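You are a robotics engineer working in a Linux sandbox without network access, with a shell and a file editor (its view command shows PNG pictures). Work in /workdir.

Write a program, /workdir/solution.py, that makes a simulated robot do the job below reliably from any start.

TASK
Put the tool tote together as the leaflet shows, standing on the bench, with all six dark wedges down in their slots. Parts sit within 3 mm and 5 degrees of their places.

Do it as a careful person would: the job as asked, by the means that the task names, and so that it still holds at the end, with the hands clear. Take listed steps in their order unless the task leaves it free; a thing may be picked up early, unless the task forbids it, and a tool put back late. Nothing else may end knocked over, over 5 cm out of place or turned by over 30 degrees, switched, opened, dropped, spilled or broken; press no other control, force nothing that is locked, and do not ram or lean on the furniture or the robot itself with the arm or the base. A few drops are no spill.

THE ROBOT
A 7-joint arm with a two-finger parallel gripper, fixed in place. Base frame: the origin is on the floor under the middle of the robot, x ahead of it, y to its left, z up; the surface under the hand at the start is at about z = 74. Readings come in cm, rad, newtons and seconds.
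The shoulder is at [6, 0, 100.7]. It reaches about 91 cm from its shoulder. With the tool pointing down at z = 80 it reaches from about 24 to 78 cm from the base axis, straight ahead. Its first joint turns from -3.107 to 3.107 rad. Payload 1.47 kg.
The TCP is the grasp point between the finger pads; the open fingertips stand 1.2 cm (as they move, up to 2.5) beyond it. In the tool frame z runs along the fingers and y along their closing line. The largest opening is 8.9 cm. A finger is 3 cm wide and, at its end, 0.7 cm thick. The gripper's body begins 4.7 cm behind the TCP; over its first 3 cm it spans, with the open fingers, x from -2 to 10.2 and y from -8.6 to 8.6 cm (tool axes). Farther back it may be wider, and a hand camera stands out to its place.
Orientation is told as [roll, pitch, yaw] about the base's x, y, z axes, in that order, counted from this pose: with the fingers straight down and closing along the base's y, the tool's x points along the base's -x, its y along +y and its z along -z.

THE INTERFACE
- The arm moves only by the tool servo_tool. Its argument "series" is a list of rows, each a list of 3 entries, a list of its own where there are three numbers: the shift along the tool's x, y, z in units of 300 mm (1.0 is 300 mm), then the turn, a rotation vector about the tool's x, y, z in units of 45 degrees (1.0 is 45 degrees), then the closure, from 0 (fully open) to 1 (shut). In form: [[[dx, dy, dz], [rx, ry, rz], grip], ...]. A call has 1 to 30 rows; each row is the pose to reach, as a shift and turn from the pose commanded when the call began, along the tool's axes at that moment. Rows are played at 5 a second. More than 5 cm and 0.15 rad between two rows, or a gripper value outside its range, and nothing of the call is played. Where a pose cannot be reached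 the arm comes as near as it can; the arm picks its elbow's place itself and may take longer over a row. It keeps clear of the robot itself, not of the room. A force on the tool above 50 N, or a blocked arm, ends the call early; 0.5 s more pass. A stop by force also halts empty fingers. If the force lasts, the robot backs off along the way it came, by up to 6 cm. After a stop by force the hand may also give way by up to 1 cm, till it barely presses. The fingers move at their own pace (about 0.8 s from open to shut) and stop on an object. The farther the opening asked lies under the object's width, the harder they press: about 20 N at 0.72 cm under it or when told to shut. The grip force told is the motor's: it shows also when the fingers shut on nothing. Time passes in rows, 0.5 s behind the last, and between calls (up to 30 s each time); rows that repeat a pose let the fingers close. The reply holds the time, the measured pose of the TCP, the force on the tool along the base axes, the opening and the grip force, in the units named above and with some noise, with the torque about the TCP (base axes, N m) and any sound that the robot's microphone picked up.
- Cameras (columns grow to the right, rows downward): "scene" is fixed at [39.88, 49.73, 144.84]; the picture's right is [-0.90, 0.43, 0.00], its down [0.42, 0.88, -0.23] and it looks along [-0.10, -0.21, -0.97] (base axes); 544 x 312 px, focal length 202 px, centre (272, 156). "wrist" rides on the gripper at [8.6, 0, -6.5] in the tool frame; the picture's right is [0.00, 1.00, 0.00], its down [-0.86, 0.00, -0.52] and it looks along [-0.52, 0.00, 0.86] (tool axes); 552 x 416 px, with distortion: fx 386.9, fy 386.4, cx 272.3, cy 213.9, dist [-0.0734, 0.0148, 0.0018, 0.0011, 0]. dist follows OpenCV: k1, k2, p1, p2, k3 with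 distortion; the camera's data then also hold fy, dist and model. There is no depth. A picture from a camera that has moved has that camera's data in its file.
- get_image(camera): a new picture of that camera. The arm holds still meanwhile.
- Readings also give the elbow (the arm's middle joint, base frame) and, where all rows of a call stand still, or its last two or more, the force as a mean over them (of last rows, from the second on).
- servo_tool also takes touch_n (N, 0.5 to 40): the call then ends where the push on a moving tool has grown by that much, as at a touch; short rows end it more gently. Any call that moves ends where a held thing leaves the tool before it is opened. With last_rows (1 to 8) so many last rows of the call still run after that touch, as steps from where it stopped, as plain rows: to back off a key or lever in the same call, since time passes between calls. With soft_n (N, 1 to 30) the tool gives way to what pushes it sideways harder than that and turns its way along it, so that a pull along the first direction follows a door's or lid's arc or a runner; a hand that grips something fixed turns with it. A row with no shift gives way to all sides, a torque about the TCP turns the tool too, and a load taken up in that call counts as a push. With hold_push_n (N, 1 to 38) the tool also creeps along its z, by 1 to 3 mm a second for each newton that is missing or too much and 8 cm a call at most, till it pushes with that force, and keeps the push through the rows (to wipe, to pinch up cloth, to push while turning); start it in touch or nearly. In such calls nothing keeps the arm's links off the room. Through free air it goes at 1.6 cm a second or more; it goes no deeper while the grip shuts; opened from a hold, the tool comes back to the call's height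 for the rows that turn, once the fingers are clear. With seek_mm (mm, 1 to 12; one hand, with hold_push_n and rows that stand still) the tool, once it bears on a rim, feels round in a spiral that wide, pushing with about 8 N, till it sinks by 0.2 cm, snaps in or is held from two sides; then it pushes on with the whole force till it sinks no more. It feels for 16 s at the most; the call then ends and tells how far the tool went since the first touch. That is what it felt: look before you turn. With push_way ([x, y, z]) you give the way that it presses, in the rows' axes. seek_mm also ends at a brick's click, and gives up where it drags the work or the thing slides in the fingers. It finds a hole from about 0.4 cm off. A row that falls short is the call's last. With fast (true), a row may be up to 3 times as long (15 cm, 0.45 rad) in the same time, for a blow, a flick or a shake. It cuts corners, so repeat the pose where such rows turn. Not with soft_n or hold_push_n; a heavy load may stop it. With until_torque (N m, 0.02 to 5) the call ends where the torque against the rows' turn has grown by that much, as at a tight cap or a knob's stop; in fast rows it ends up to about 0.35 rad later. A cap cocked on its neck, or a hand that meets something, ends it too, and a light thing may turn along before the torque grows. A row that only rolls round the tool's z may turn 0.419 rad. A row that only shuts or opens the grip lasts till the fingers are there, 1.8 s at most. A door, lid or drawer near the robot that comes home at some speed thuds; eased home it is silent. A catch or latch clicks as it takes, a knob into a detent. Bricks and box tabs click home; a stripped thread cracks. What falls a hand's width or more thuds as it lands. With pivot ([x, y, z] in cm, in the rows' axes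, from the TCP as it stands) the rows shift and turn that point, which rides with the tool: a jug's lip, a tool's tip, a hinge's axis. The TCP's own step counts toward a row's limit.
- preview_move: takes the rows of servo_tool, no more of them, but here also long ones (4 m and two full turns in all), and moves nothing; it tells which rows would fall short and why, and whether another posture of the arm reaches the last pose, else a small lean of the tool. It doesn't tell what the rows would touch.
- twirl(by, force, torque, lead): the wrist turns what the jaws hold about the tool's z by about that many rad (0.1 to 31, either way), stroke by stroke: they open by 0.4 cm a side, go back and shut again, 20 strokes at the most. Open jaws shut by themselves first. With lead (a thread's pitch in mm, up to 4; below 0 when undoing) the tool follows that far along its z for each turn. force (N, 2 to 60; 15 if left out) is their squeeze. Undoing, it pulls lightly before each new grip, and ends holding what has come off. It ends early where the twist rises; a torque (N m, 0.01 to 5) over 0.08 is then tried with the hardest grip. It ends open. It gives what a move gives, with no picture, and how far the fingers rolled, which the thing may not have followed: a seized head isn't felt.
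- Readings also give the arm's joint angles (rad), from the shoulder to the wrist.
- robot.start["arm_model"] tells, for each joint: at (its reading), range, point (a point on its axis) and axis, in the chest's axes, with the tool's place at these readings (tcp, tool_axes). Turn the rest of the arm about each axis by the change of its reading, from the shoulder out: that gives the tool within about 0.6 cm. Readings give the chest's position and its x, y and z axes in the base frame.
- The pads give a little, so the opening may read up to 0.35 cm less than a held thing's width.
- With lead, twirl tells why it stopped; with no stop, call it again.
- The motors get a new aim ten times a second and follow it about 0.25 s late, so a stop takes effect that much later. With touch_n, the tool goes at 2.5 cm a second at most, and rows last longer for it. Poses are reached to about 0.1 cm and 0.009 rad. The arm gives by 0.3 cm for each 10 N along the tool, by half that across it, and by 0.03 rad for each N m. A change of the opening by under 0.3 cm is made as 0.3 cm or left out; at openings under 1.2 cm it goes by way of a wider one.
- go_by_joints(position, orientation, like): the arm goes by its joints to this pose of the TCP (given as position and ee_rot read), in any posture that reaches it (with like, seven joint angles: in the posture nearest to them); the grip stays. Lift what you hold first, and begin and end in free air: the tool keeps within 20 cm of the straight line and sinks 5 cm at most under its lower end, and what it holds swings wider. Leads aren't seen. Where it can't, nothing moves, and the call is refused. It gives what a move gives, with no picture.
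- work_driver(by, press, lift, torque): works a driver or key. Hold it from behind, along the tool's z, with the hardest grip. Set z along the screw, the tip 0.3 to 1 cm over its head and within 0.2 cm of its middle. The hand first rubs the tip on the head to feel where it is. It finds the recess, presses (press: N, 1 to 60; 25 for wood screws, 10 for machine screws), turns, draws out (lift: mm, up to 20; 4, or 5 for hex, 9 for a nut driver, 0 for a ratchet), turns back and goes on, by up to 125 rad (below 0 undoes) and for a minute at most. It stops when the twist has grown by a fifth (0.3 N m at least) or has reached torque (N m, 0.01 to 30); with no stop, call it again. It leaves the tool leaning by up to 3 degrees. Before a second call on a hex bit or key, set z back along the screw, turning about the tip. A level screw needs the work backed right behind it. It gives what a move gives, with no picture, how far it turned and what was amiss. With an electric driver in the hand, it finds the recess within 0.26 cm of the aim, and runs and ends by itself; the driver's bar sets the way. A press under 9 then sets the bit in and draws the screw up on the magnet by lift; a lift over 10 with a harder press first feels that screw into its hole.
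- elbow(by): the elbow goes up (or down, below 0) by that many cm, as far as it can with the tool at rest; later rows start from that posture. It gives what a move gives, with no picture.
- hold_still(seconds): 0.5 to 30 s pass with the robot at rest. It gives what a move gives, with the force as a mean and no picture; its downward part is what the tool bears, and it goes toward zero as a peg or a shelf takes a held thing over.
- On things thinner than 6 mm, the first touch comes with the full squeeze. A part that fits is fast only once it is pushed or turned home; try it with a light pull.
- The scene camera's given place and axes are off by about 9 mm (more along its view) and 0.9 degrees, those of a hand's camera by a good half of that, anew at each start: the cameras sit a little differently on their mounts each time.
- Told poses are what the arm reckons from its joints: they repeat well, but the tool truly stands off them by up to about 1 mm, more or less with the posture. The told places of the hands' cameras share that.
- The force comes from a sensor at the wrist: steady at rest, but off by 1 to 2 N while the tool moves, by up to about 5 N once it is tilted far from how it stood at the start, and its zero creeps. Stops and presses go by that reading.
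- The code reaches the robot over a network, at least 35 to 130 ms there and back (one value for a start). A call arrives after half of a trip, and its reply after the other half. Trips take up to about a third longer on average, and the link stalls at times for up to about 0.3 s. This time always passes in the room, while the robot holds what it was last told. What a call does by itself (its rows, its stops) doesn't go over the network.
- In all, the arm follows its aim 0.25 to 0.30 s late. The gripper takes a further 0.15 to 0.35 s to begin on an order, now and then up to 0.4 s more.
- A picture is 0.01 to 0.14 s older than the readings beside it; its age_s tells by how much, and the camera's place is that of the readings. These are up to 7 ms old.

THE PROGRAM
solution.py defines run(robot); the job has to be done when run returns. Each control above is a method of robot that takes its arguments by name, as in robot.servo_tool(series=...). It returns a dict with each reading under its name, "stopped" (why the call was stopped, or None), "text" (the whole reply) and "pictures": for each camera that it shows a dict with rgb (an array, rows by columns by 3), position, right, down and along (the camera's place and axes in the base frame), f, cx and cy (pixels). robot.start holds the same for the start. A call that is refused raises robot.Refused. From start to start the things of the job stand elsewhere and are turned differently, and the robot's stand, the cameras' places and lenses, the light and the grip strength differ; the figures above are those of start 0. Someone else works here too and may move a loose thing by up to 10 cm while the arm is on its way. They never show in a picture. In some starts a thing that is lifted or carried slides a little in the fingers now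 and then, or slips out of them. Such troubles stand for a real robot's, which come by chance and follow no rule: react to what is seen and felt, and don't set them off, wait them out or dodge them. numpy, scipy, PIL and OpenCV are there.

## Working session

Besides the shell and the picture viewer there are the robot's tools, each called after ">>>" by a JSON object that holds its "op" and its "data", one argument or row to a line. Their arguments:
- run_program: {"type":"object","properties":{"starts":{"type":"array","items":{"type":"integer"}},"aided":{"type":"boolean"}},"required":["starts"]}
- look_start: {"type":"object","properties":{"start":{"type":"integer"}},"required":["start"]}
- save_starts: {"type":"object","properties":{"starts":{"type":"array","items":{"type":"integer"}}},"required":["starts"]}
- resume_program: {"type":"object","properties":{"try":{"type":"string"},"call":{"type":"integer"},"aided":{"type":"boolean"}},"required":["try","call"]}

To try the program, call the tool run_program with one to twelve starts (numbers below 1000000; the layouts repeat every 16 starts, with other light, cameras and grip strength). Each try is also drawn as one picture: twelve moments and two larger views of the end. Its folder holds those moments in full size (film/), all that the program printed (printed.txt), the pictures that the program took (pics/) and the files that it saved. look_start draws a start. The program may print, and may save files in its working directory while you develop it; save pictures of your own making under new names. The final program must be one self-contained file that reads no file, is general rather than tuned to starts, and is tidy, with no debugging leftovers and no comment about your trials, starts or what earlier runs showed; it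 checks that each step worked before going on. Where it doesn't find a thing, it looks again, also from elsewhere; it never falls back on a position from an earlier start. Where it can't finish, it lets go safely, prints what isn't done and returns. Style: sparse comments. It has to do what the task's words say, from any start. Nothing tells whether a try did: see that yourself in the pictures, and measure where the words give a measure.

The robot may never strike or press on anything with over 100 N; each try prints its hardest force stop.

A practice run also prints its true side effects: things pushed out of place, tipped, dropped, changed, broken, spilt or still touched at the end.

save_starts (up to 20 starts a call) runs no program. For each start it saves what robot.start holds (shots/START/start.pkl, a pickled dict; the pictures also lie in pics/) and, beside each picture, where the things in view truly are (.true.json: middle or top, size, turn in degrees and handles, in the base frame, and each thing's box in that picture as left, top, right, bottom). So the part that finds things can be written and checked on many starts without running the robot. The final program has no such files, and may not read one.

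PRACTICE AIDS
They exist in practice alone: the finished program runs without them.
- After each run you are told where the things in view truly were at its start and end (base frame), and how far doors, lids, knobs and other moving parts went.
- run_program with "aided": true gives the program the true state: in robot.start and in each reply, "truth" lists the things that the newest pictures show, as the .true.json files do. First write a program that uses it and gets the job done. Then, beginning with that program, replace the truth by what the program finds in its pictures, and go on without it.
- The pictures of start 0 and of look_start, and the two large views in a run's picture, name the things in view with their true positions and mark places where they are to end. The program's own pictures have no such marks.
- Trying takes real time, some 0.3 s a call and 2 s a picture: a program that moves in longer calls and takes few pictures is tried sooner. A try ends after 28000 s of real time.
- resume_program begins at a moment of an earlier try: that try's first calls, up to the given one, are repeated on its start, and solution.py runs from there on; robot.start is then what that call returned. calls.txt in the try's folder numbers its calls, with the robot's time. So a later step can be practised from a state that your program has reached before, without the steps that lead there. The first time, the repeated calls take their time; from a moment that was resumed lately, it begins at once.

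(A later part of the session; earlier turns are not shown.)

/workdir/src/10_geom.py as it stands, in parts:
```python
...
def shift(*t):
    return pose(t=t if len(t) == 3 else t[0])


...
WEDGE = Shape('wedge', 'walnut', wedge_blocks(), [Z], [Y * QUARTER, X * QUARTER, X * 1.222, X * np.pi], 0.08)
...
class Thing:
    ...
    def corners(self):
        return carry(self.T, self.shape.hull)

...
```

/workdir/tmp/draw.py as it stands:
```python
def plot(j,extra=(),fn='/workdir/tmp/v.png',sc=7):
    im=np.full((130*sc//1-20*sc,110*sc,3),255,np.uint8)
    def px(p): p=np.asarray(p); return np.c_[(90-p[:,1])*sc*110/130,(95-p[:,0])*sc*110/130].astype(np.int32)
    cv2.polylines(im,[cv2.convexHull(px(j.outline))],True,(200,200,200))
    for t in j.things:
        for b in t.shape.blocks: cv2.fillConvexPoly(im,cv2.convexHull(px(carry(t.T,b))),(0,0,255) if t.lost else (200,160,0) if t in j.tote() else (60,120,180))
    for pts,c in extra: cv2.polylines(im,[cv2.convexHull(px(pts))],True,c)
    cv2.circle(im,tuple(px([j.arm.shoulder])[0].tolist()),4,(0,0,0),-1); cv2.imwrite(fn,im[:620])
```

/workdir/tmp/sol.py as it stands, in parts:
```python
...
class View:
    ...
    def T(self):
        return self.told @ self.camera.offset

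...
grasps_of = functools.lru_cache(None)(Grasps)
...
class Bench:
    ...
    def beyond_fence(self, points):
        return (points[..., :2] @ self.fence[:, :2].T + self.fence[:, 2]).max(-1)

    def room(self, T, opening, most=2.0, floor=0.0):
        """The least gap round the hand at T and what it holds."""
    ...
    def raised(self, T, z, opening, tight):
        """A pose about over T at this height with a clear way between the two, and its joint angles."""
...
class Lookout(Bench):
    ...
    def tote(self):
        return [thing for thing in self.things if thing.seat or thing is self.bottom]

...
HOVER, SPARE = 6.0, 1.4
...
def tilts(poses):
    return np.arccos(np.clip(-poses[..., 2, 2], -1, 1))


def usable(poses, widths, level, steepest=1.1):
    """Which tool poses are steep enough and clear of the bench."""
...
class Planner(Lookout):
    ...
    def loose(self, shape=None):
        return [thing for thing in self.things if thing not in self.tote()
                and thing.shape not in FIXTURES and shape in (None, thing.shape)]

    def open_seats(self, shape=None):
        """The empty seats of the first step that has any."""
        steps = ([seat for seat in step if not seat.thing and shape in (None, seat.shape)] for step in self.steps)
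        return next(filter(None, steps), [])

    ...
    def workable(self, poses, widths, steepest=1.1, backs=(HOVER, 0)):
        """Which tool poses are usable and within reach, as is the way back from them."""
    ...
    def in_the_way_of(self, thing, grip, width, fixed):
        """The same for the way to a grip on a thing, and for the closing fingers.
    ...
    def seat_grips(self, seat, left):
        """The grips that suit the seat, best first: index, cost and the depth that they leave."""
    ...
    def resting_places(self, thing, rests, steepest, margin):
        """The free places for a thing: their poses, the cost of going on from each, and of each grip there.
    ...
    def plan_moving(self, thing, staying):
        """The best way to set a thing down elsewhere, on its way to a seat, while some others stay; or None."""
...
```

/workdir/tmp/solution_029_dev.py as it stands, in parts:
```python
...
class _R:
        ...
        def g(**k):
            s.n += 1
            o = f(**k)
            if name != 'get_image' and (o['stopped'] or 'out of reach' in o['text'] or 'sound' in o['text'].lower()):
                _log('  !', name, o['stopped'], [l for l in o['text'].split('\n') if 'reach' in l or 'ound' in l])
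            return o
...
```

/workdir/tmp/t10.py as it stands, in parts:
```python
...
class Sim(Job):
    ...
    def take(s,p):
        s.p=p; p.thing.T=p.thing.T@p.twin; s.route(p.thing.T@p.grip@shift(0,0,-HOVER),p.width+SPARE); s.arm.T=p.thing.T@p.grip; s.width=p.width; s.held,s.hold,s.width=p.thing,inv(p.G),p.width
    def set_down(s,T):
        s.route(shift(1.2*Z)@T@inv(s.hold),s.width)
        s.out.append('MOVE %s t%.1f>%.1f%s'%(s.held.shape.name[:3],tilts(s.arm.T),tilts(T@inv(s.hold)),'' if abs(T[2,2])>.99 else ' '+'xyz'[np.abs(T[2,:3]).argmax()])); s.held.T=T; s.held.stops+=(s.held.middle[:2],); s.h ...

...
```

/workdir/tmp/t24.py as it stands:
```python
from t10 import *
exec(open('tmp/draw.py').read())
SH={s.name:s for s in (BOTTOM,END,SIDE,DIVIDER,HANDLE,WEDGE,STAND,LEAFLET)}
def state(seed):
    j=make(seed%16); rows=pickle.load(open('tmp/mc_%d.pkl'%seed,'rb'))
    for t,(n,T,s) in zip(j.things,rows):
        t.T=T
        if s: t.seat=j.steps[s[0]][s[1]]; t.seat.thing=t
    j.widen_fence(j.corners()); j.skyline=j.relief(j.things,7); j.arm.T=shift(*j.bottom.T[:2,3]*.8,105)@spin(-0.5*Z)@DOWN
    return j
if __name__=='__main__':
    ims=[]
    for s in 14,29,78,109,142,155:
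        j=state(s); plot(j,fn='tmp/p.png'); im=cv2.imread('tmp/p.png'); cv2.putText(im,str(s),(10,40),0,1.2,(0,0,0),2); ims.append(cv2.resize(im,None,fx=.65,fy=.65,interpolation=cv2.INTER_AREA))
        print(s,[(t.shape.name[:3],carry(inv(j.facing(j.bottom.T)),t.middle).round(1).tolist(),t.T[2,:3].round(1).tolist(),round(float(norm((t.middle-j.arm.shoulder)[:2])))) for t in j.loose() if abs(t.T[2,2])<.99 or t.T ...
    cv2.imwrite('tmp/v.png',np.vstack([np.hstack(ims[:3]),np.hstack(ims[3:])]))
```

View /workdir/tmp/v.png

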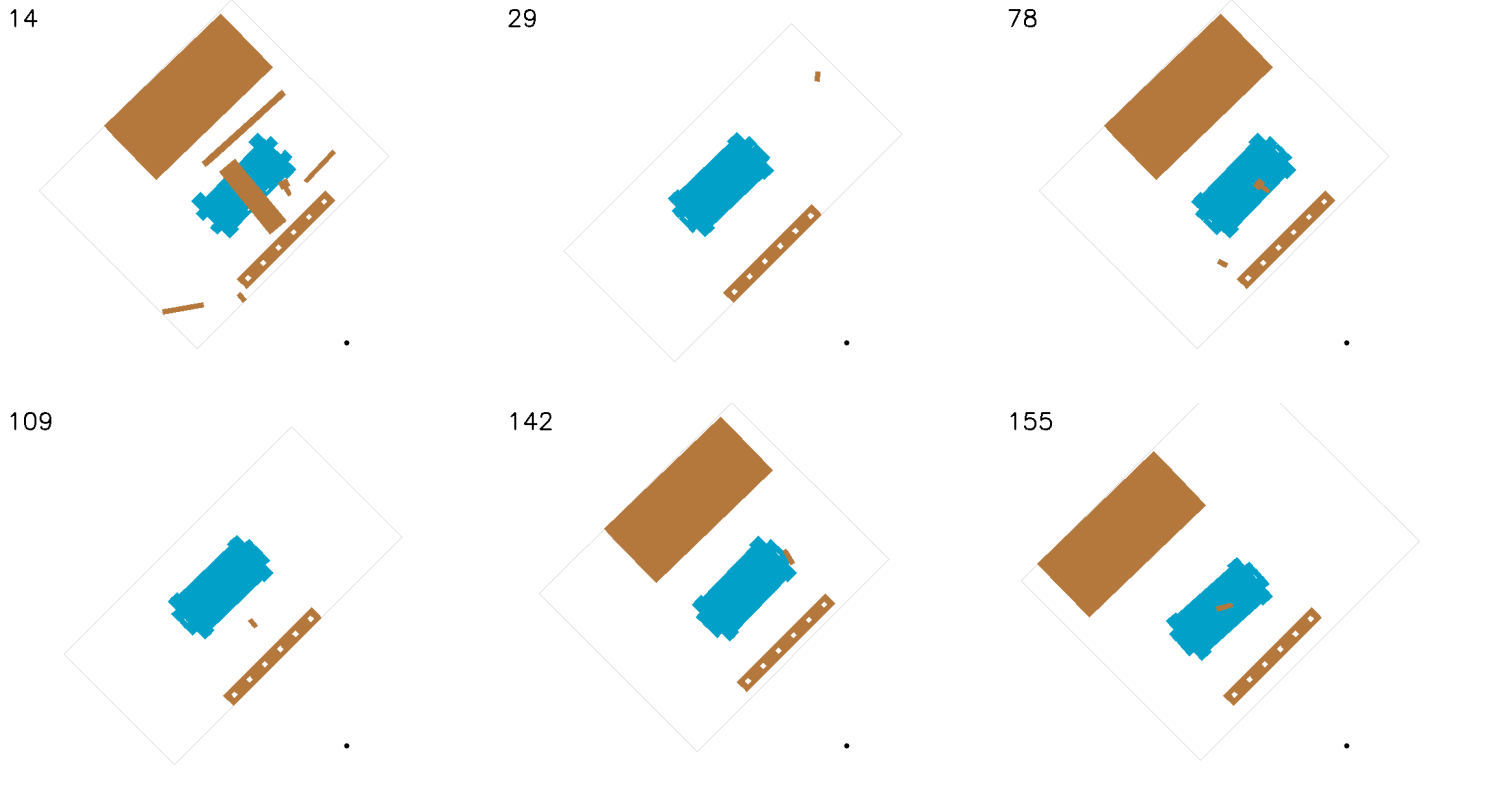

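```bash
cd /workdir; export OMP_NUM_THREADS=1; grep -h "^109 \|^29 " tmp/m1.txt tmp/m2.txt | sed 's/; (held); !no clear way.//2g' | python3 -c "
import sys
for l in sys.stdin: print(l[-130:].strip())"; cat > tmp/t25.py <<'EOF'
from t24 import *
for s in 29,109:
    j=state(s); w=j.loose()[0]; g=grasps_of(WEDGE)
    p=j.plan_moving(w,[])
    print(s,p and (p.G[:3,3].round(2),p.width,round(float(tilts(w.T@p.grip)),2),round(float(p.cost),1),p.goal[:3,3].round(),p.goal[2,:3].round(1),round(float(tilts(p.goal@p.G)),2)))
    if p:
        for name,f in (('take',lambda: j.take(p)),('set',lambda: j.set_down(p.goal))):
            try: f(); print(name,'ok')
            except Trouble as e:
                print(name,e); T=w.T@p.grip@shift(0,0,-HOVER)
                print(' room',j.room(T,p.width+SPARE),'fence',j.beyond_fence(T[:3,3]),[j.raised(T,z,p.width+SPARE,0.4) is not None for z in T[2,3]+np.array([0,3,7,13,20])]); break
EOF
python3 tmp/t25.py 2>&1 | cut -c1-300 | head -20
```

```text
han 20.9; han 4.6; han 2.6; push t0.0; wed; MOVE wed t0.3>0.3 x; MOVE wed t0.9>0.7; DROP wed r4 g4.1; MDRAG wedge; !no clear way.
RAG wedge; sid; DROP div r0 g6.0; div; MOVE div t0.3>0.3; div; han 20.9; han 4.6; han 2.6; push t0.0; wed; MDRAG wedge; !no drag.
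29 None
109 None
```

```bash
cd /workdir; export OMP_NUM_THREADS=1; cat > tmp/t25.py <<'EOF'
from t24 import *
for s in 29,109:
    j=state(s); w=j.loose()[0]; g=grasps_of(WEDGE); P_=w.T@g.G
    print(s,'usable',usable(P_,g.width,j.level).sum(),'workable',j.workable(P_,g.width).sum(),'lowest',w.corners[:,2].min()-j.level)
    ok=np.nonzero(j.workable(P_,g.width))[0]
    places=j.resting_places(w,WEDGE.rests,1.1,1.0); ahead=np.full(len(g.G),np.inf)
    for _,onward,grips,table in places: ahead[grips]=np.minimum(ahead[grips],(table+onward[:,None]).min(0))
    print('  onward',[(sp[0][2,:3].round(1).tolist(),round(float(o.min()),1)) for sp,o,_,_ in places][::2])
    print('  ahead',np.sort(ahead[ok])[[0,len(ok)//2,-1]].round(1) if len(ok) else None,'free',sum(j.in_the_way_of(w,P_[i],g.width[i],[w,*j.tote()]) is not None for i in ok[::5]),'of',len(ok[::5]))
    print('  seat grips',[len(j.seat_grips(x,x.start)) for x in j.open_seats(WEDGE)])
EOF
python3 tmp/t25.py 2>&1 | cut -c1-300 | head -20
```

```text
29 usable 1248 workable 323 lowest 0.0
  onward [([0.0, 0.0, 1.0], 4.6), ([-1.0, 0.0, 0.0], 8.3), ([0.0, 1.0, 0.0], 11.2), ([0.0, 0.9, 0.3], 10.4), ([0.0, 0.0, -1.0], 99.5)]
  ahead [101.1 101.7   inf] free 60 of 65
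  seat grips [415]
109 usable 1248 workable 546 lowest 0.0
  onward [([0.0, 0.0, 1.0], 4.4), ([-1.0, 0.0, 0.0], 8.4), ([0.0, 1.0, 0.0], 11.2), ([0.0, 0.9, 0.3], 9.9), ([0.0, 0.0, -1.0], 99.2)]
  ahead [100.9 101.6   inf] free 7 of 110
  seat grips [415]
```

```bash
cd /workdir && ls && wc -l src/*.py && cat build.sh && cat tmp/t25.py | head -60
```

```text
build.sh
dev.sh
pics
runs
shots
solution.py
src
start0
tmp
   267 src/10_geom.py
   421 src/20_vision.py
   184 src/30_arm.py
   267 src/40_bench.py
   333 src/45_lookout.py
   454 src/50_plan.py
   570 src/60_job.py
    74 src/x_base.py
  2570 total
#!/bin/bash
cd /workdir; cat src/[1-9]*.py > solution.py; cp solution.py tmp/sol.py
for f in "$@"; do cat $f >> solution.py; done
from t24 import *
for s in 29,109:
    j=state(s); w=j.loose()[0]; g=grasps_of(WEDGE); P_=w.T@g.G
    print(s,'usable',usable(P_,g.width,j.level).sum(),'workable',j.workable(P_,g.width).sum(),'lowest',w.corners[:,2].min()-j.level)
    ok=np.nonzero(j.workable(P_,g.width))[0]
    places=j.resting_places(w,WEDGE.rests,1.1,1.0); ahead=np.full(len(g.G),np.inf)
    for _,onward,grips,table in places: ahead[grips]=np.minimum(ahead[grips],(table+onward[:,None]).min(0))
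    print('  onward',[(sp[0][2,:3].round(1).tolist(),round(float(o.min()),1)) for sp,o,_,_ in places][::2])
    print('  ahead',np.sort(ahead[ok])[[0,len(ok)//2,-1]].round(1) if len(ok) else None,'free',sum(j.in_the_way_of(w,P_[i],g.width[i],[w,*j.tote()]) is not None for i in ok[::5]),'of',len(ok[::5]))
    print('  seat grips',[len(j.seat_grips(x,x.start)) for x in j.open_seats(WEDGE)])
```

```bash
cd /workdir && cat src/50_plan.py
```

```text
# ---------------------------------------------------------------- planning

HOVER, SPARE = 6.0, 1.4
FIXTURES = (STAND, LEAFLET)


class Seat:
    """Where a part belongs in the bottom's frame, and the straight way in.

    way points back out. gates are the depths still to go at which the part has to enter something.
    leads are the points of the part that enter first; each follows a host, the seat of another part.
    short is the depth at which the fingers let go: a wedge drops the last bit, the bar is pushed.
    A board goes into its grooves heel first, with its toe higher by rise.
    """

    def __init__(self, step, shape, T, way, aside, start, gates, leads, hosts=()):
        self.step, self.shape, self.T, self.way, self.aside, self.start = step, shape, T, way, aside, start
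        self.gates, self.leads, self.hosts = gates, np.array(leads, float), hosts
        self.steepest = {WEDGE: 0.7, END: 0.3}.get(shape, 0.05)
        self.short = {WEDGE: 0.7, HANDLE: 2.6}.get(shape, 0.0)
        self.rise = {SIDE: 1.0, DIVIDER: 0.6}.get(shape, 0.0)
        self.thing, self.misses, self.stance = None, 0, np.eye(4)
        if self.rise:
            heel, toe = self.leads
            along = unit(toe - heel)
            self.stance = shift(0.15 * along) @ spin_about(heel, self.rise / norm(toe - heel) * np.cross(along, Z))


def leaflet_steps():
    signs = (1, -1)

    def place(x, y, z, quarters):
        return shift(x, y, z) @ spin(quarters * QUARTER * Z)

    ends = [Seat(0, END, place(10.7 * s, 0, 0, s + 1), s * X, Z, 5.8, [4.0], [(0.7, 2.6 * t, 3.3) for t in signs])
            for s in signs]
    wedges = [Seat(1, WEDGE, place(12.085 * s, 2.6 * t, 1.8, s - 1), Z, s * X, 3.0, [2.2], [(0, 0, 0)])
              for s in signs for t in signs]
    sides = [Seat(2, SIDE, place(0, 5.6 * t, 2.6, t + 1), Z, t * Y, 11.0, [9.85],
                  [(-10.45 * s * t, 0, 0) for s in signs], ends) for t in signs]
    dividers = [Seat(3, DIVIDER, place(3.4 * s, 0, 4, s), Z, -s * X, 4.9, [4.0],
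                     [(5.35 * s * t, 0, 0) for t in signs], sides) for s in signs]
    handle = Seat(4, HANDLE, shift(0, 0, 13.4), X, Z, 26.4, [25.4, 4.0], [(10.7 * s, 0, 0.8) for s in signs], ends)
    keys = [Seat(5, WEDGE, place(12.085 * s, 0, 12.8, s - 1), Z, s * X, 4.2, [2.2], [(0, 0, 0)], [handle])
            for s in signs]
    return [ends, wedges, sides, dividers, [handle], keys]


def distance_between(a, b):
    return a.shape.gap(b.shape, inv(a.T) @ b.T, 15)


def tilts(poses):
    return np.arccos(np.clip(-poses[..., 2, 2], -1, 1))


def usable(poses, widths, level, steepest=1.1):
    """Which tool poses are steep enough and clear of the bench."""
    good, widths = tilts(poses) < steepest, np.broadcast_to(widths, len(poses))
    for width in np.unique(widths):
        points = np.concatenate([solid.hull for opening in (width, width + SPARE) for solid in hand(opening)])
        some = good & (widths == width)
        good[some] = (poses[some, 2, :3] @ points.T).min(1) + poses[some, 2, 3] > level + 0.17
    return good


@functools.lru_cache(None)
def clear_grips(step):
    """Which grips leave room between the hand and the parts that are in place by this step."""
    steps = leaflet_steps()
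    seat = steps[step][0]
    parts = [Thing(BOTTOM, np.eye(4))] + [other for seats in steps[:step + 1] for other in seats if other is not seat]
    grasps = grasps_of(seat.shape)
    clear = tilts(seat.T @ grasps.G) < seat.steepest
    for i in np.nonzero(clear & (seat.shape is not HANDLE))[0]:
        home, width = shift(seat.short * seat.way) @ seat.T @ grasps.G[i], grasps.width[i]
        stages = [(home, width), (home, width + SPARE), (home @ shift(0, 0, -3), width + SPARE),
                  (shift((seat.start - seat.short) * seat.way) @ home, width)]
        clear[i] = all(hand_gap(part.shape, inv(T) @ part.T, opening, 0.3) > 0.2
                       for T, opening in stages for part in parts)
    return clear


def working_poses():
    """The farthest poses of the hand round the tote, in the bottom's frame."""
    poses = [shift(15.4, y, 12) @ spin(0.26 * Y) for y in (2.6, -2.6)] + [shift(13.5, 0, 24), shift(19, 0, 16.5)]
    return np.array([spin((turn + np.pi) * Z) @ T @ spin(np.pi * Z) @ DOWN for turn in (0, np.pi) for T in poses])


class Plan:
    """Take the thing, seen as `twin`, at `grip` in its frame; hold it by G; bring it to `goal`."""

    def __init__(self, thing, twin, G, width, goal, cost, blockers, skew=np.eye(4)):
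        self.thing, self.twin, self.G, self.width, self.goal = thing, twin, G, width, goal
        self.cost, self.blockers, self.grip = cost + 1.5 * len(blockers), blockers, G @ skew


class Planner(Lookout):
    def __init__(self, robot):
        super().__init__(robot)
        self.steps, self.site, self.skyline, self.bumps = leaflet_steps(), None, None, []

    def loose(self, shape=None):
        return [thing for thing in self.things if thing not in self.tote()
                and thing.shape not in FIXTURES and shape in (None, thing.shape)]

    def open_seats(self, shape=None):
        """The empty seats of the first step that has any."""
        steps = ([seat for seat in step if not seat.thing and shape in (None, seat.shape)] for step in self.steps)
        return next(filter(None, steps), [])

    def tote_to_be(self):
        site = self.bottom.T if self.site is None else self.site
        return [Thing(BOTTOM, site)] + [Thing(seat.shape, site @ seat.T) for step in self.steps[:3] for seat in step]

    def place_of(self, seat, left=0.0):
        """The seat's pose as its hosts really stand, with a depth left to go."""
        T = self.bottom.T @ seat.T
        if seat.hosts and all(host.thing for host in seat.hosts):
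            drawn = carry(T, seat.leads)
            real = np.array([carry(host.thing.T @ inv(host.T) @ seat.T, lead)
                             for host, lead in zip(seat.hosts, seat.leads)])
            turn = np.cross(unit(drawn[-1] - drawn[0]), unit(real[-1] - real[0]))
            T = shift(real.mean(0)) @ spin(turn) @ shift(-drawn.mean(0)) @ T
        return T @ shift(left * seat.way @ seat.T[:3, :3])

    def way_out(self, seat):
        return self.bottom.T[:3, :3] @ seat.way

    def approach(self, seat):
        """Where a part waits before it goes in."""
        aside = self.bottom.T[:3, :3] @ seat.aside * {WEDGE: 1.6, END: 2.2}.get(seat.shape, 0.5)
        return shift(aside) @ self.place_of(seat, seat.start)

    def depth_left(self, seat, T):
        mark = seat.leads.mean(0) if seat.shape is END else seat.shape.middle
        return (carry(inv(self.place_of(seat)) @ T, mark) - mark) @ (seat.way @ seat.T[:3, :3])

    def astray(self, seat, T):
        """How far the leads of a part at T are off their way."""
        on_way = self.place_of(seat, self.depth_left(seat, T))
        return min(norm(carry(T @ twin, seat.leads) - carry(on_way, seat.leads)).max() for twin in seat.shape.twins)

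    def in_holes(self, seat, T):
        """For each end, whether a bar at T is in its hole."""
        holes = carry(inv(T) @ self.place_of(seat), seat.leads) - HANDLE.middle
        return (np.abs(holes) < (14.6, 0.8, 0.8)).all(1)

    def engaged(self, seat, T):
        """Whether a part at T has entered the seat, if only by a little."""
        if seat.shape is HANDLE:
            return self.in_holes(seat, T).any()
        return -4 < self.depth_left(seat, T) < seat.gates[0] - 0.1 and self.astray(seat, T) < 0.5

    def workable(self, poses, widths, steepest=1.1, backs=(HOVER, 0)):
        """Which tool poses are usable and within reach, as is the way back from them."""
        good = usable(poses, widths, self.level, steepest)
        good &= self.beyond_fence(poses[:, :3, 3] - 55 * poses[:, :3, 2]) < 4  # the elbow swings the way the hand leans
        for back in backs:
            if good.any():
                q, reached = self.arm.solve(poses[good] @ shift(0, 0, -back))
                links = self.arm.links(q)
                clear = (links[..., 2] > np.maximum(self.skyline(links), self.level + 9)).all(1)
                good[good] = reached & (clear | (tilts(poses[good]) < 0.35))
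        return good

    def hindrances(self, poses, width, fixed):
        """The loose things in the way of the open hand at these poses, or None if a fixed thing is."""
        found, fixtures = set(), [thing for thing in self.things if thing.shape in FIXTURES]
        for T in poses:
            def near(things, gap):
                return {t for t in things if hand_gap(t.shape, inv(T) @ t.T, width + SPARE, 0.5) < gap}

            if (self.beyond_fence(carry(T, hand(width + SPARE)[1].hull)).max() > 10
                    or near(fixed, 0.15) or near(fixtures, 0.45)):
                return None
            found |= near(set(self.loose()) - set(fixed), 0.45)
        return found

    def in_the_way_of(self, thing, grip, width, fixed):
        """The same for the way to a grip on a thing, and for the closing fingers.

        A grip at which they have met something twice is not tried again.
        """
        bumps = sum(norm((T - grip)[:3, 3]) < 2 and np.abs(np.diag(inv(T) @ grip)).min() > 0.94 for T in self.bumps)
        pinched = {other for other in self.things
                   if other is not thing and hand(width)[0].gap(other.shape, inv(grip) @ other.T, 0.3) < -0.1}
        if bumps < 2 and pinched <= set(self.loose()) - set(fixed):
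            found = self.hindrances([grip @ shift(0, 0, -back) for back in (0, 2, 4, HOVER)], width, fixed)
            return None if found is None else found | pinched

    def burden(self, thing):
        """The loose things that lie or lean on this one."""
        return {other for other in self.loose() if other.middle[2] > thing.middle[2] + 0.2
                and abs(other.T[2, 2]) < 0.999 and thing.shape.gap(other.shape, inv(thing.T) @ other.T, 0.3) < 0.2}

    def swept(self, shape, poses, gap=0.8):
        """The things other than the tote that a part would meet at these poses."""
        return {thing for thing in self.things if thing not in self.tote()
                and any(shape.gap(thing.shape, inv(T) @ thing.T, gap + 0.1) < gap for T in poses)}

    def grip_costs(self, shape, T):
        """Steep, broad grips over the middle are the best."""
        grasps = grasps_of(shape)
        poses = T @ grasps.G
        lever = norm((poses[:, :3, 3] + 1.5 * poses[:, :3, 2] - carry(T, shape.middle))[:, :2])
        hard_to_see = 0.9 * np.abs(grasps.G[:, 0, 1]) if shape is WEDGE else 0
        variety = self.unrest * self.dice.random(len(poses))  # so that a plan that fails is not made again and again
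        return tilts(poses) + 0.12 * lever - 0.7 * np.log(grasps.area) + hard_to_see + variety

    def stroke_from(self, seat, tool):
        """How far the fingers can carry the bar from here before they come up to an end."""
        along = (tool[..., :3, 3] - self.place_of(seat)[:3, 3]) @ self.way_out(seat)
        return along - np.where(along > 11, 13.45, -7.95)

    def strokes(self, seat, left, homes):
        """For each grip on the bar, the depth that is left at the end of its stroke."""
        way = self.way_out(seat)
        along = (homes[:, :3, 3] - self.place_of(seat)[:3, 3]) @ way
        until = np.maximum(seat.short, left - self.stroke_from(seat, shift(left * way) @ homes))
        sees_tip = (homes[:, :3, 0] @ way < -0.9) & (np.abs(along + 7.5) < 0.8)
        for gate in seat.gates:
            if left > gate - 0.3:
                until = np.where(sees_tip, until, np.maximum(until, gate + 0.6))
        return until

    def seat_grips(self, seat, left):
        """The grips that suit the seat, best first: index, cost and the depth that they leave."""
        grasps, place = grasps_of(seat.shape), self.place_of(seat)
        homes, way = place @ grasps.G, self.way_out(seat)
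        until = self.strokes(seat, left, homes) if seat.shape is HANDLE else np.full(len(homes), seat.short)
        good = clear_grips(seat.step) & ((until == seat.short) | (until < min(left, seat.gates[0]) - 2))
        for depth, backs in (np.full(len(homes), left), (1.5, 0)), (until, (HOVER, 0)):
            poses = homes[good]
            poses[:, :3, 3] += np.outer(depth[good], way)
            good[good] = self.workable(poses, grasps.width[good], backs=backs)
        costs = self.grip_costs(seat.shape, place) + until
        if seat.shape is HANDLE:
            costs -= homes[:, :3, 0] @ way  # better with the tote in view
        return sorted(((i, costs[i], until[i]) for i in np.nonzero(good)[0]), key=lambda row: row[1])

    def plan_fitting(self, seat, things, left):
        """The best way to bring one of these things to the seat, or None."""
        grasps, rows = grasps_of(seat.shape), self.seat_grips(seat, left)
        swept = self.swept(seat.shape, [self.place_of(seat, depth) for depth in np.linspace(0, left + 0.6, 12)])
        if not rows or (seat.shape is HANDLE and swept - set(self.loose())):
            return None
        index, swept, options = np.array([row[0] for row in rows]), swept & set(self.loose()), []
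        homes = self.place_of(seat) @ grasps.G[index]
        fixed = [part for part in self.tote() if seat.shape is HANDLE or (part.seat and part.seat.step > seat.step)]

        @functools.lru_cache(None)
        def at_seat(i, until):
            poses = [self.place_of(seat, depth) @ grasps.G[i] for depth in np.linspace(until, left, 4)]
            return self.hindrances(poses + [poses[0] @ shift(0, 0, -back) for back in (2, 4)], grasps.width[i], fixed)

        for thing, twin in itertools.product(things, seat.shape.twins):
            poses = thing.T @ twin @ grasps.G[index]
            far = 0.015 * norm(thing.middle - self.place_of(seat)[:3, 3])
            if left == seat.start or norm(rotvec(inv(self.place_of(seat)) @ thing.T @ twin)) < 1:
                for k in np.nonzero(self.workable(poses, grasps.width[index], 0.8))[0]:
                    cost = rows[k][1] + tilts(poses[k]) + far + 0.15 * self.arm.swing(poses[k], homes[k])
                    options.append((cost, k, thing, twin))
        best = None
        for cost, k, thing, twin in sorted(options, key=lambda option: option[0]):
            if best and cost > best.cost - 0.2:
                break
            i, _, until = rows[k]
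            G, width, there = grasps.G[i], grasps.width[i], at_seat(i, until)
            if there is None:
                continue
            here = self.in_the_way_of(thing, thing.T @ twin @ G, width, [thing, *self.tote()])
            if here is not None:
                plan = Plan(thing, twin, G, width, until, cost, (here | there | swept | self.burden(thing)) - {thing})
                best = plan if best is None or plan.cost < best.cost else best
        return best

    def stays_at_hand(self, thing):
        """Whether the thing can still be taken by a good grip when the tote is built."""
        grasps, twins, fixed = grasps_of(thing.shape), thing.shape.twins, self.tote_to_be()
        grips = np.argsort(self.grip_costs(thing.shape, thing.T))[:16]
        poses = np.concatenate([thing.T @ twin @ grasps.G[grips] for twin in twins])
        widths = np.tile(grasps.width[grips], len(twins))
        return any(self.in_the_way_of(thing, poses[k], widths[k] + 1, fixed) is not None
                   for k in np.nonzero(self.workable(poses, widths))[0])

    def free_spots(self, thing, rest):
        """Poses on the bench with room round them, clear of the work on the tote, and their costs."""
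        reach, shape = 19 if self.open_seats(END) else 15, thing.shape
        taken = [other.corners for other in self.things if other is not thing]
        taken.append(carry(self.tote_to_be()[0].T, box(-reach, reach, -7.5, 7.5, 0, 0)))
        bench = Chart.covered([self.outline])
        room = Chart(np.minimum(Chart.distances(Chart.covered(taken)).values, 3 * Chart.distances(1 - bench).values))
        grid = Chart.SPOTS[::3, ::3][bench[::3, ::3] > 0]
        awkward = np.maximum(0, np.abs(norm(grid - self.arm.shoulder[:2]) - 48) - 12)
        far = 0.02 * norm(grid - thing.middle[:2]) + 0.01 * norm(grid - self.bottom.middle[:2])
        far += sum(3 * (norm(grid - stop) < 6) for stop in thing.stops)
        skin, rows = np.r_[shape.hull, carry(inv(rest), underside(carry(rest, shape.skin), 1.2))], []
        for turn in np.linspace(0, 2 * np.pi, 24 if shape.radius > 8 else 12, endpoint=False):
            T = shift(0, 0, self.level) @ spin(turn * Z) @ self.square @ rest
            least = room(grid[:, None] + carry(T, skin)[:, :2]).min(1)
            costs = far + 0.1 * awkward + 0.5 * np.maximum(0, 5 - least) + self.unrest * self.dice.random(len(grid))
            costs[least < 1.5] = np.inf
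            for _ in range(12):
                k = costs.argmin()
                rows += [(shift(*grid[k], 0) @ T, costs[k])] if costs[k] < np.inf else []
                costs[norm(grid - grid[k]) < 7] = np.inf
        return np.array([T for T, _ in rows]).reshape(-1, 4, 4), np.array([cost for _, cost in rows])

    def resting_places(self, thing, rests, steepest, margin):
        """The free places for a thing: their poses, the cost of going on from each, and of each grip there.

        A thing that has fallen over may need several moves, with a new grip for each, to reach its seat.
        """
        shape, grasps, tables = thing.shape, grasps_of(thing.shape), []
        relief = self.relief([other for other in self.things if other is not thing] + self.tote_to_be(), margin)
        for rest in rests:
            spots, costs = self.free_spots(thing, rest)
            for twin in shape.twins if len(spots) else ():
                grips = np.nonzero(usable(rest @ twin @ grasps.G, grasps.width, -0.02, steepest))[0]
                _, samples, family = np.unique(grasps.family[grips], return_index=True, return_inverse=True)
                good = np.zeros((len(spots), len(samples)), bool)
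                for k, i in enumerate(grips[samples]):
                    skin = hand_skin(grasps.width[i] + SPARE)
                    skin = underside(carry(rest @ twin @ grasps.G[i], np.r_[skin, skin - HOVER * Z]), 1.3)
                    skin = carry(inv(rest), skin) @ spots[:, :3, :3].transpose(0, 2, 1) + spots[:, None, :3, 3]
                    good[:, k] = (skin[..., 2] > relief(skin)).all(1)
                at, by = np.nonzero(good)
                tried = grips[samples[by]]
                good[at, by] = self.workable(spots[at] @ twin @ grasps.G[tried], grasps.width[tried])
                table = np.where(good[:, family], self.grip_costs(shape, rest @ twin)[grips] + 2, np.inf)
                tables.append((rest, spots @ twin, costs, grips, table.astype(np.float32)))
        to_seat = np.full(len(grasps.G), 30.0)
        for i, cost, _ in (row for seat in self.open_seats(shape) for row in self.seat_grips(seat, seat.start)):
            to_seat[i] = min(to_seat[i], cost + 2)
        to_seat[tilts(grasps.G) > 0.75] = np.inf
        for _ in range(4):
            onward = [np.min([(table + to_seat[grips]).min(1, initial=99) for other, _, _, grips, table in tables
                              if other is rest], 0) + costs for rest, _, costs, _, _ in tables]
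            for (_, _, _, grips, table), ahead in zip(tables, onward):
                to_seat[grips] = np.minimum(to_seat[grips], (table + ahead[:, None]).min(0))
        return [(spots, ahead, grips, table) for (_, spots, _, grips, table), ahead in zip(tables, onward)]

    def best_spot(self, thing, G, width, spots, costs):
        """The cheapest of these spots at which the thing can be set down by this grip, and its cost; or None."""
        order = np.argsort(costs)[:min(30, (costs < 99).sum())]
        for k in order[self.workable(spots[order] @ G, width)]:
            if self.in_the_way_of(thing, spots[k] @ G, width, self.tote()) in (set(), {thing}):
                return spots[k], costs[k]

    def plan_moving(self, thing, staying):
        """The best way to set a thing down elsewhere, on its way to a seat, while some others stay; or None."""
        shape, grasps, best = thing.shape, grasps_of(thing.shape), None
        for rests, steepest, margin in (shape.rests[:1], 0.3, 1.5), (shape.rests, 1.1, 1.0), (shape.rests, 1.1, 0.5):
            if steepest < 1 and abs(thing.T[2, 2]) < 0.97:
                continue
            places, ahead = self.resting_places(thing, rests, steepest, margin), np.full(len(grasps.G), np.inf)
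            for _, onward, grips, table in places:
                ahead[grips] = np.minimum(ahead[grips], (table + onward[:, None]).min(0))
            costs, tried = ahead + self.grip_costs(shape, thing.T), collections.Counter()
            for angle in 0, 0.2, -0.2, 0.4, -0.4:
                skew, index = spin_about(1.5 * Z, angle * X), np.argsort(costs)[:(costs < 99).sum()]
                for i in index[self.workable(thing.T @ grasps.G[index] @ skew, grasps.width[index])]:
                    G, width, penalty = grasps.G[i], grasps.width[i], 8 * abs(angle)
                    tried[angle, grasps.family[i]] += 1
                    if (best and costs[i] + penalty > best.cost - 0.3) or tried[angle, grasps.family[i]] > 8:
                        continue
                    here = self.in_the_way_of(thing, thing.T @ G @ skew, width, [thing, *staying, *self.tote()])
                    offers = ((spots, onward + table[:, grips == i].min(1, initial=99))
                              for spots, onward, grips, table in places)
                    there = here is not None and self.best_spot(thing, G, width, *map(np.concatenate, zip(*offers)))
                    if there:
                        plan = Plan(thing, np.eye(4), G, width, there[0], costs[i] - ahead[i] + there[1] + penalty,
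                                    here | self.burden(thing), skew)
                        best = plan if best is None or plan.cost < best.cost else best
            if best and best.cost < 34:
                break
        return best

    def spot_for_held(self):
        """A free pose on the bench for what is held, with the grip as it is, or None."""
        thing, G, below = self.held, inv(self.hold), levelled(self.held.T, self.level)
        if (thing.T[2, 2] > 0.99 and Chart(Chart.covered([self.outline]))(below[:3, 3])
                and all(thing.shape.gap(other.shape, inv(below) @ other.T, 0.6) > 0.5
                        for other in self.things if other is not thing)
                and self.best_spot(thing, G, self.width, below[None], np.zeros(1))):
            return below
        for rest, twin in itertools.product(thing.shape.rests, thing.shape.twins):
            if tilts(rest @ twin @ G) < 1.1:
                spots, costs = self.free_spots(thing, rest @ twin)
                found = self.best_spot(thing, G, self.width, spots,
                                       costs + [0.2 * self.arm.swing(self.arm.T, T @ G) for T in spots])
                if found:
                    return found[0]

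    def plan_dragging(self, thing):
        """Two tool poses between which the shut fingertips can drag a thing out by its top, or None."""
        shape, others = thing.shape, [other for other in self.things if other is not thing]
        top, tips = thing.middle + np.outer(np.arange(10, 0, -0.05), Z), hand(0)[0].hull
        top = top[shape.inside(carry(inv(thing.T), top)).argmax()]

        def gaps(step):
            return [min(shape.gap(other.shape, inv(shift(k * step) @ thing.T) @ other.T, 5) for other in others)
                    for k in (0, 0.2, 0.4, 0.7, 1)]

        inside = Chart.distances(1 - Chart.covered([self.outline]))
        steps = [5 * carry(spin(turn * Z), X) for turn in np.linspace(0, 2 * np.pi, 16, endpoint=False)]
        steps.sort(key=lambda step: -sum(gaps(step)) - min(5, inside(top + step))
                   - 3 * self.unrest * self.dice.random())
        for step in (step for step in steps if min(gaps(step)) > gaps(step)[0] - 0.3 and inside(top + step) > 0):
            for lean, side, turn in itertools.product((0, 0.3, 0.6), (0, 0.8, -0.8), np.arange(12) * np.pi / 6):
                T = spin(lean * np.cross(Z, carry(spin(side * Z), unit(step)))) @ spin(turn * Z) @ DOWN
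                T = shift(top - carry(T, 2.4 * Z) * [1, 1, 0] - carry(T, tips)[:, 2].min() * Z) @ T
                poses = np.array([T @ shift(0, 0, -4), T, shift(step / 2) @ T, shift(step) @ T])
                if self.workable(poses, 0, backs=(0,)).all() and all(
                        hand_gap(other.shape, inv(P) @ other.T, 0, 0.5) > 0.3 for P in poses for other in others):
                    return poses[[1, 3]]

    def good_sites(self, sites, margin):
        """Yields those poses of the bottom at which all the work is within reach and clear of the fixtures."""
        for some in np.array_split(sites, len(sites) // 100 + 1):
            poses = some[:, None] @ working_poses()
            poses[..., :3, 3] += margin * unit((poses[..., :3, 3] - self.arm.shoulder) * [1, 1, 0])
            reached = self.arm.solve(poses)[1].reshape(len(some), 2, -1)
            for site in some[reached[..., :3].all((1, 2)) & reached[..., 3].any(1)]:
                ends = [site @ shift(left * seat.way) @ seat.T for seat in self.steps[0] for left in (0, 3, 6)]
                hands = [site @ T @ shift(0, 0, k) for T in working_poses() for k in (0, 5)]
                if (not self.swept(END, ends, 0.3 + margin) - set(self.loose())
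                        and self.hindrances(hands, 2.4, []) is not None):
                    yield site

    def plan_sliding(self, hemmed=()):
        """The best way to slide the bottom to a good site, well away from the things that it hems in; or None."""
        bottom, grasps, best = self.bottom, grasps_of(BOTTOM), None
        steps = np.arange(-13.5, 14, 1.5)
        moves = np.array(list(itertools.product(steps, steps, np.linspace(-0.6, 0.6, 13))))
        moves = moves[np.argsort(norm(moves * [1, 1, 12]))]
        sites = (bottom.T @ shift(x, y, 0) @ spin(turn * Z) for x, y, turn in moves)
        sites = np.array([T for T in sites if all(BOTTOM.gap(t.shape, inv(T) @ t.T, 5) > 4 for t in hemmed)])
        grips = sorted(np.nonzero((tilts(grasps.G) < 0.3) & (grasps.area > 2.5))[0], key=lambda i: tilts(grasps.G[i]))
        for site in itertools.islice(self.good_sites(sites, 2.0), 25):
            path, cost = line(bottom.T, site, 1.5), 0.2 * BOTTOM.apart(site, bottom.T)
            swept = self.swept(BOTTOM, path)
            for i in grips if swept <= set(self.loose()) - set(hemmed) else ():
                G, width = grasps.G[i], grasps.width[i]
                if self.workable(np.array([bottom.T, site]) @ G, width).all():
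                    here = self.in_the_way_of(bottom, bottom.T @ G, width, [bottom, *hemmed])
                    there = self.hindrances([T @ G for T in path], width, hemmed)
                    if here is not None and there is not None:
                        plan = Plan(bottom, np.eye(4), G, width, site, cost, here | there | swept)
                        best = plan if best is None or plan.cost < best.cost else best
                        break
        return best
```

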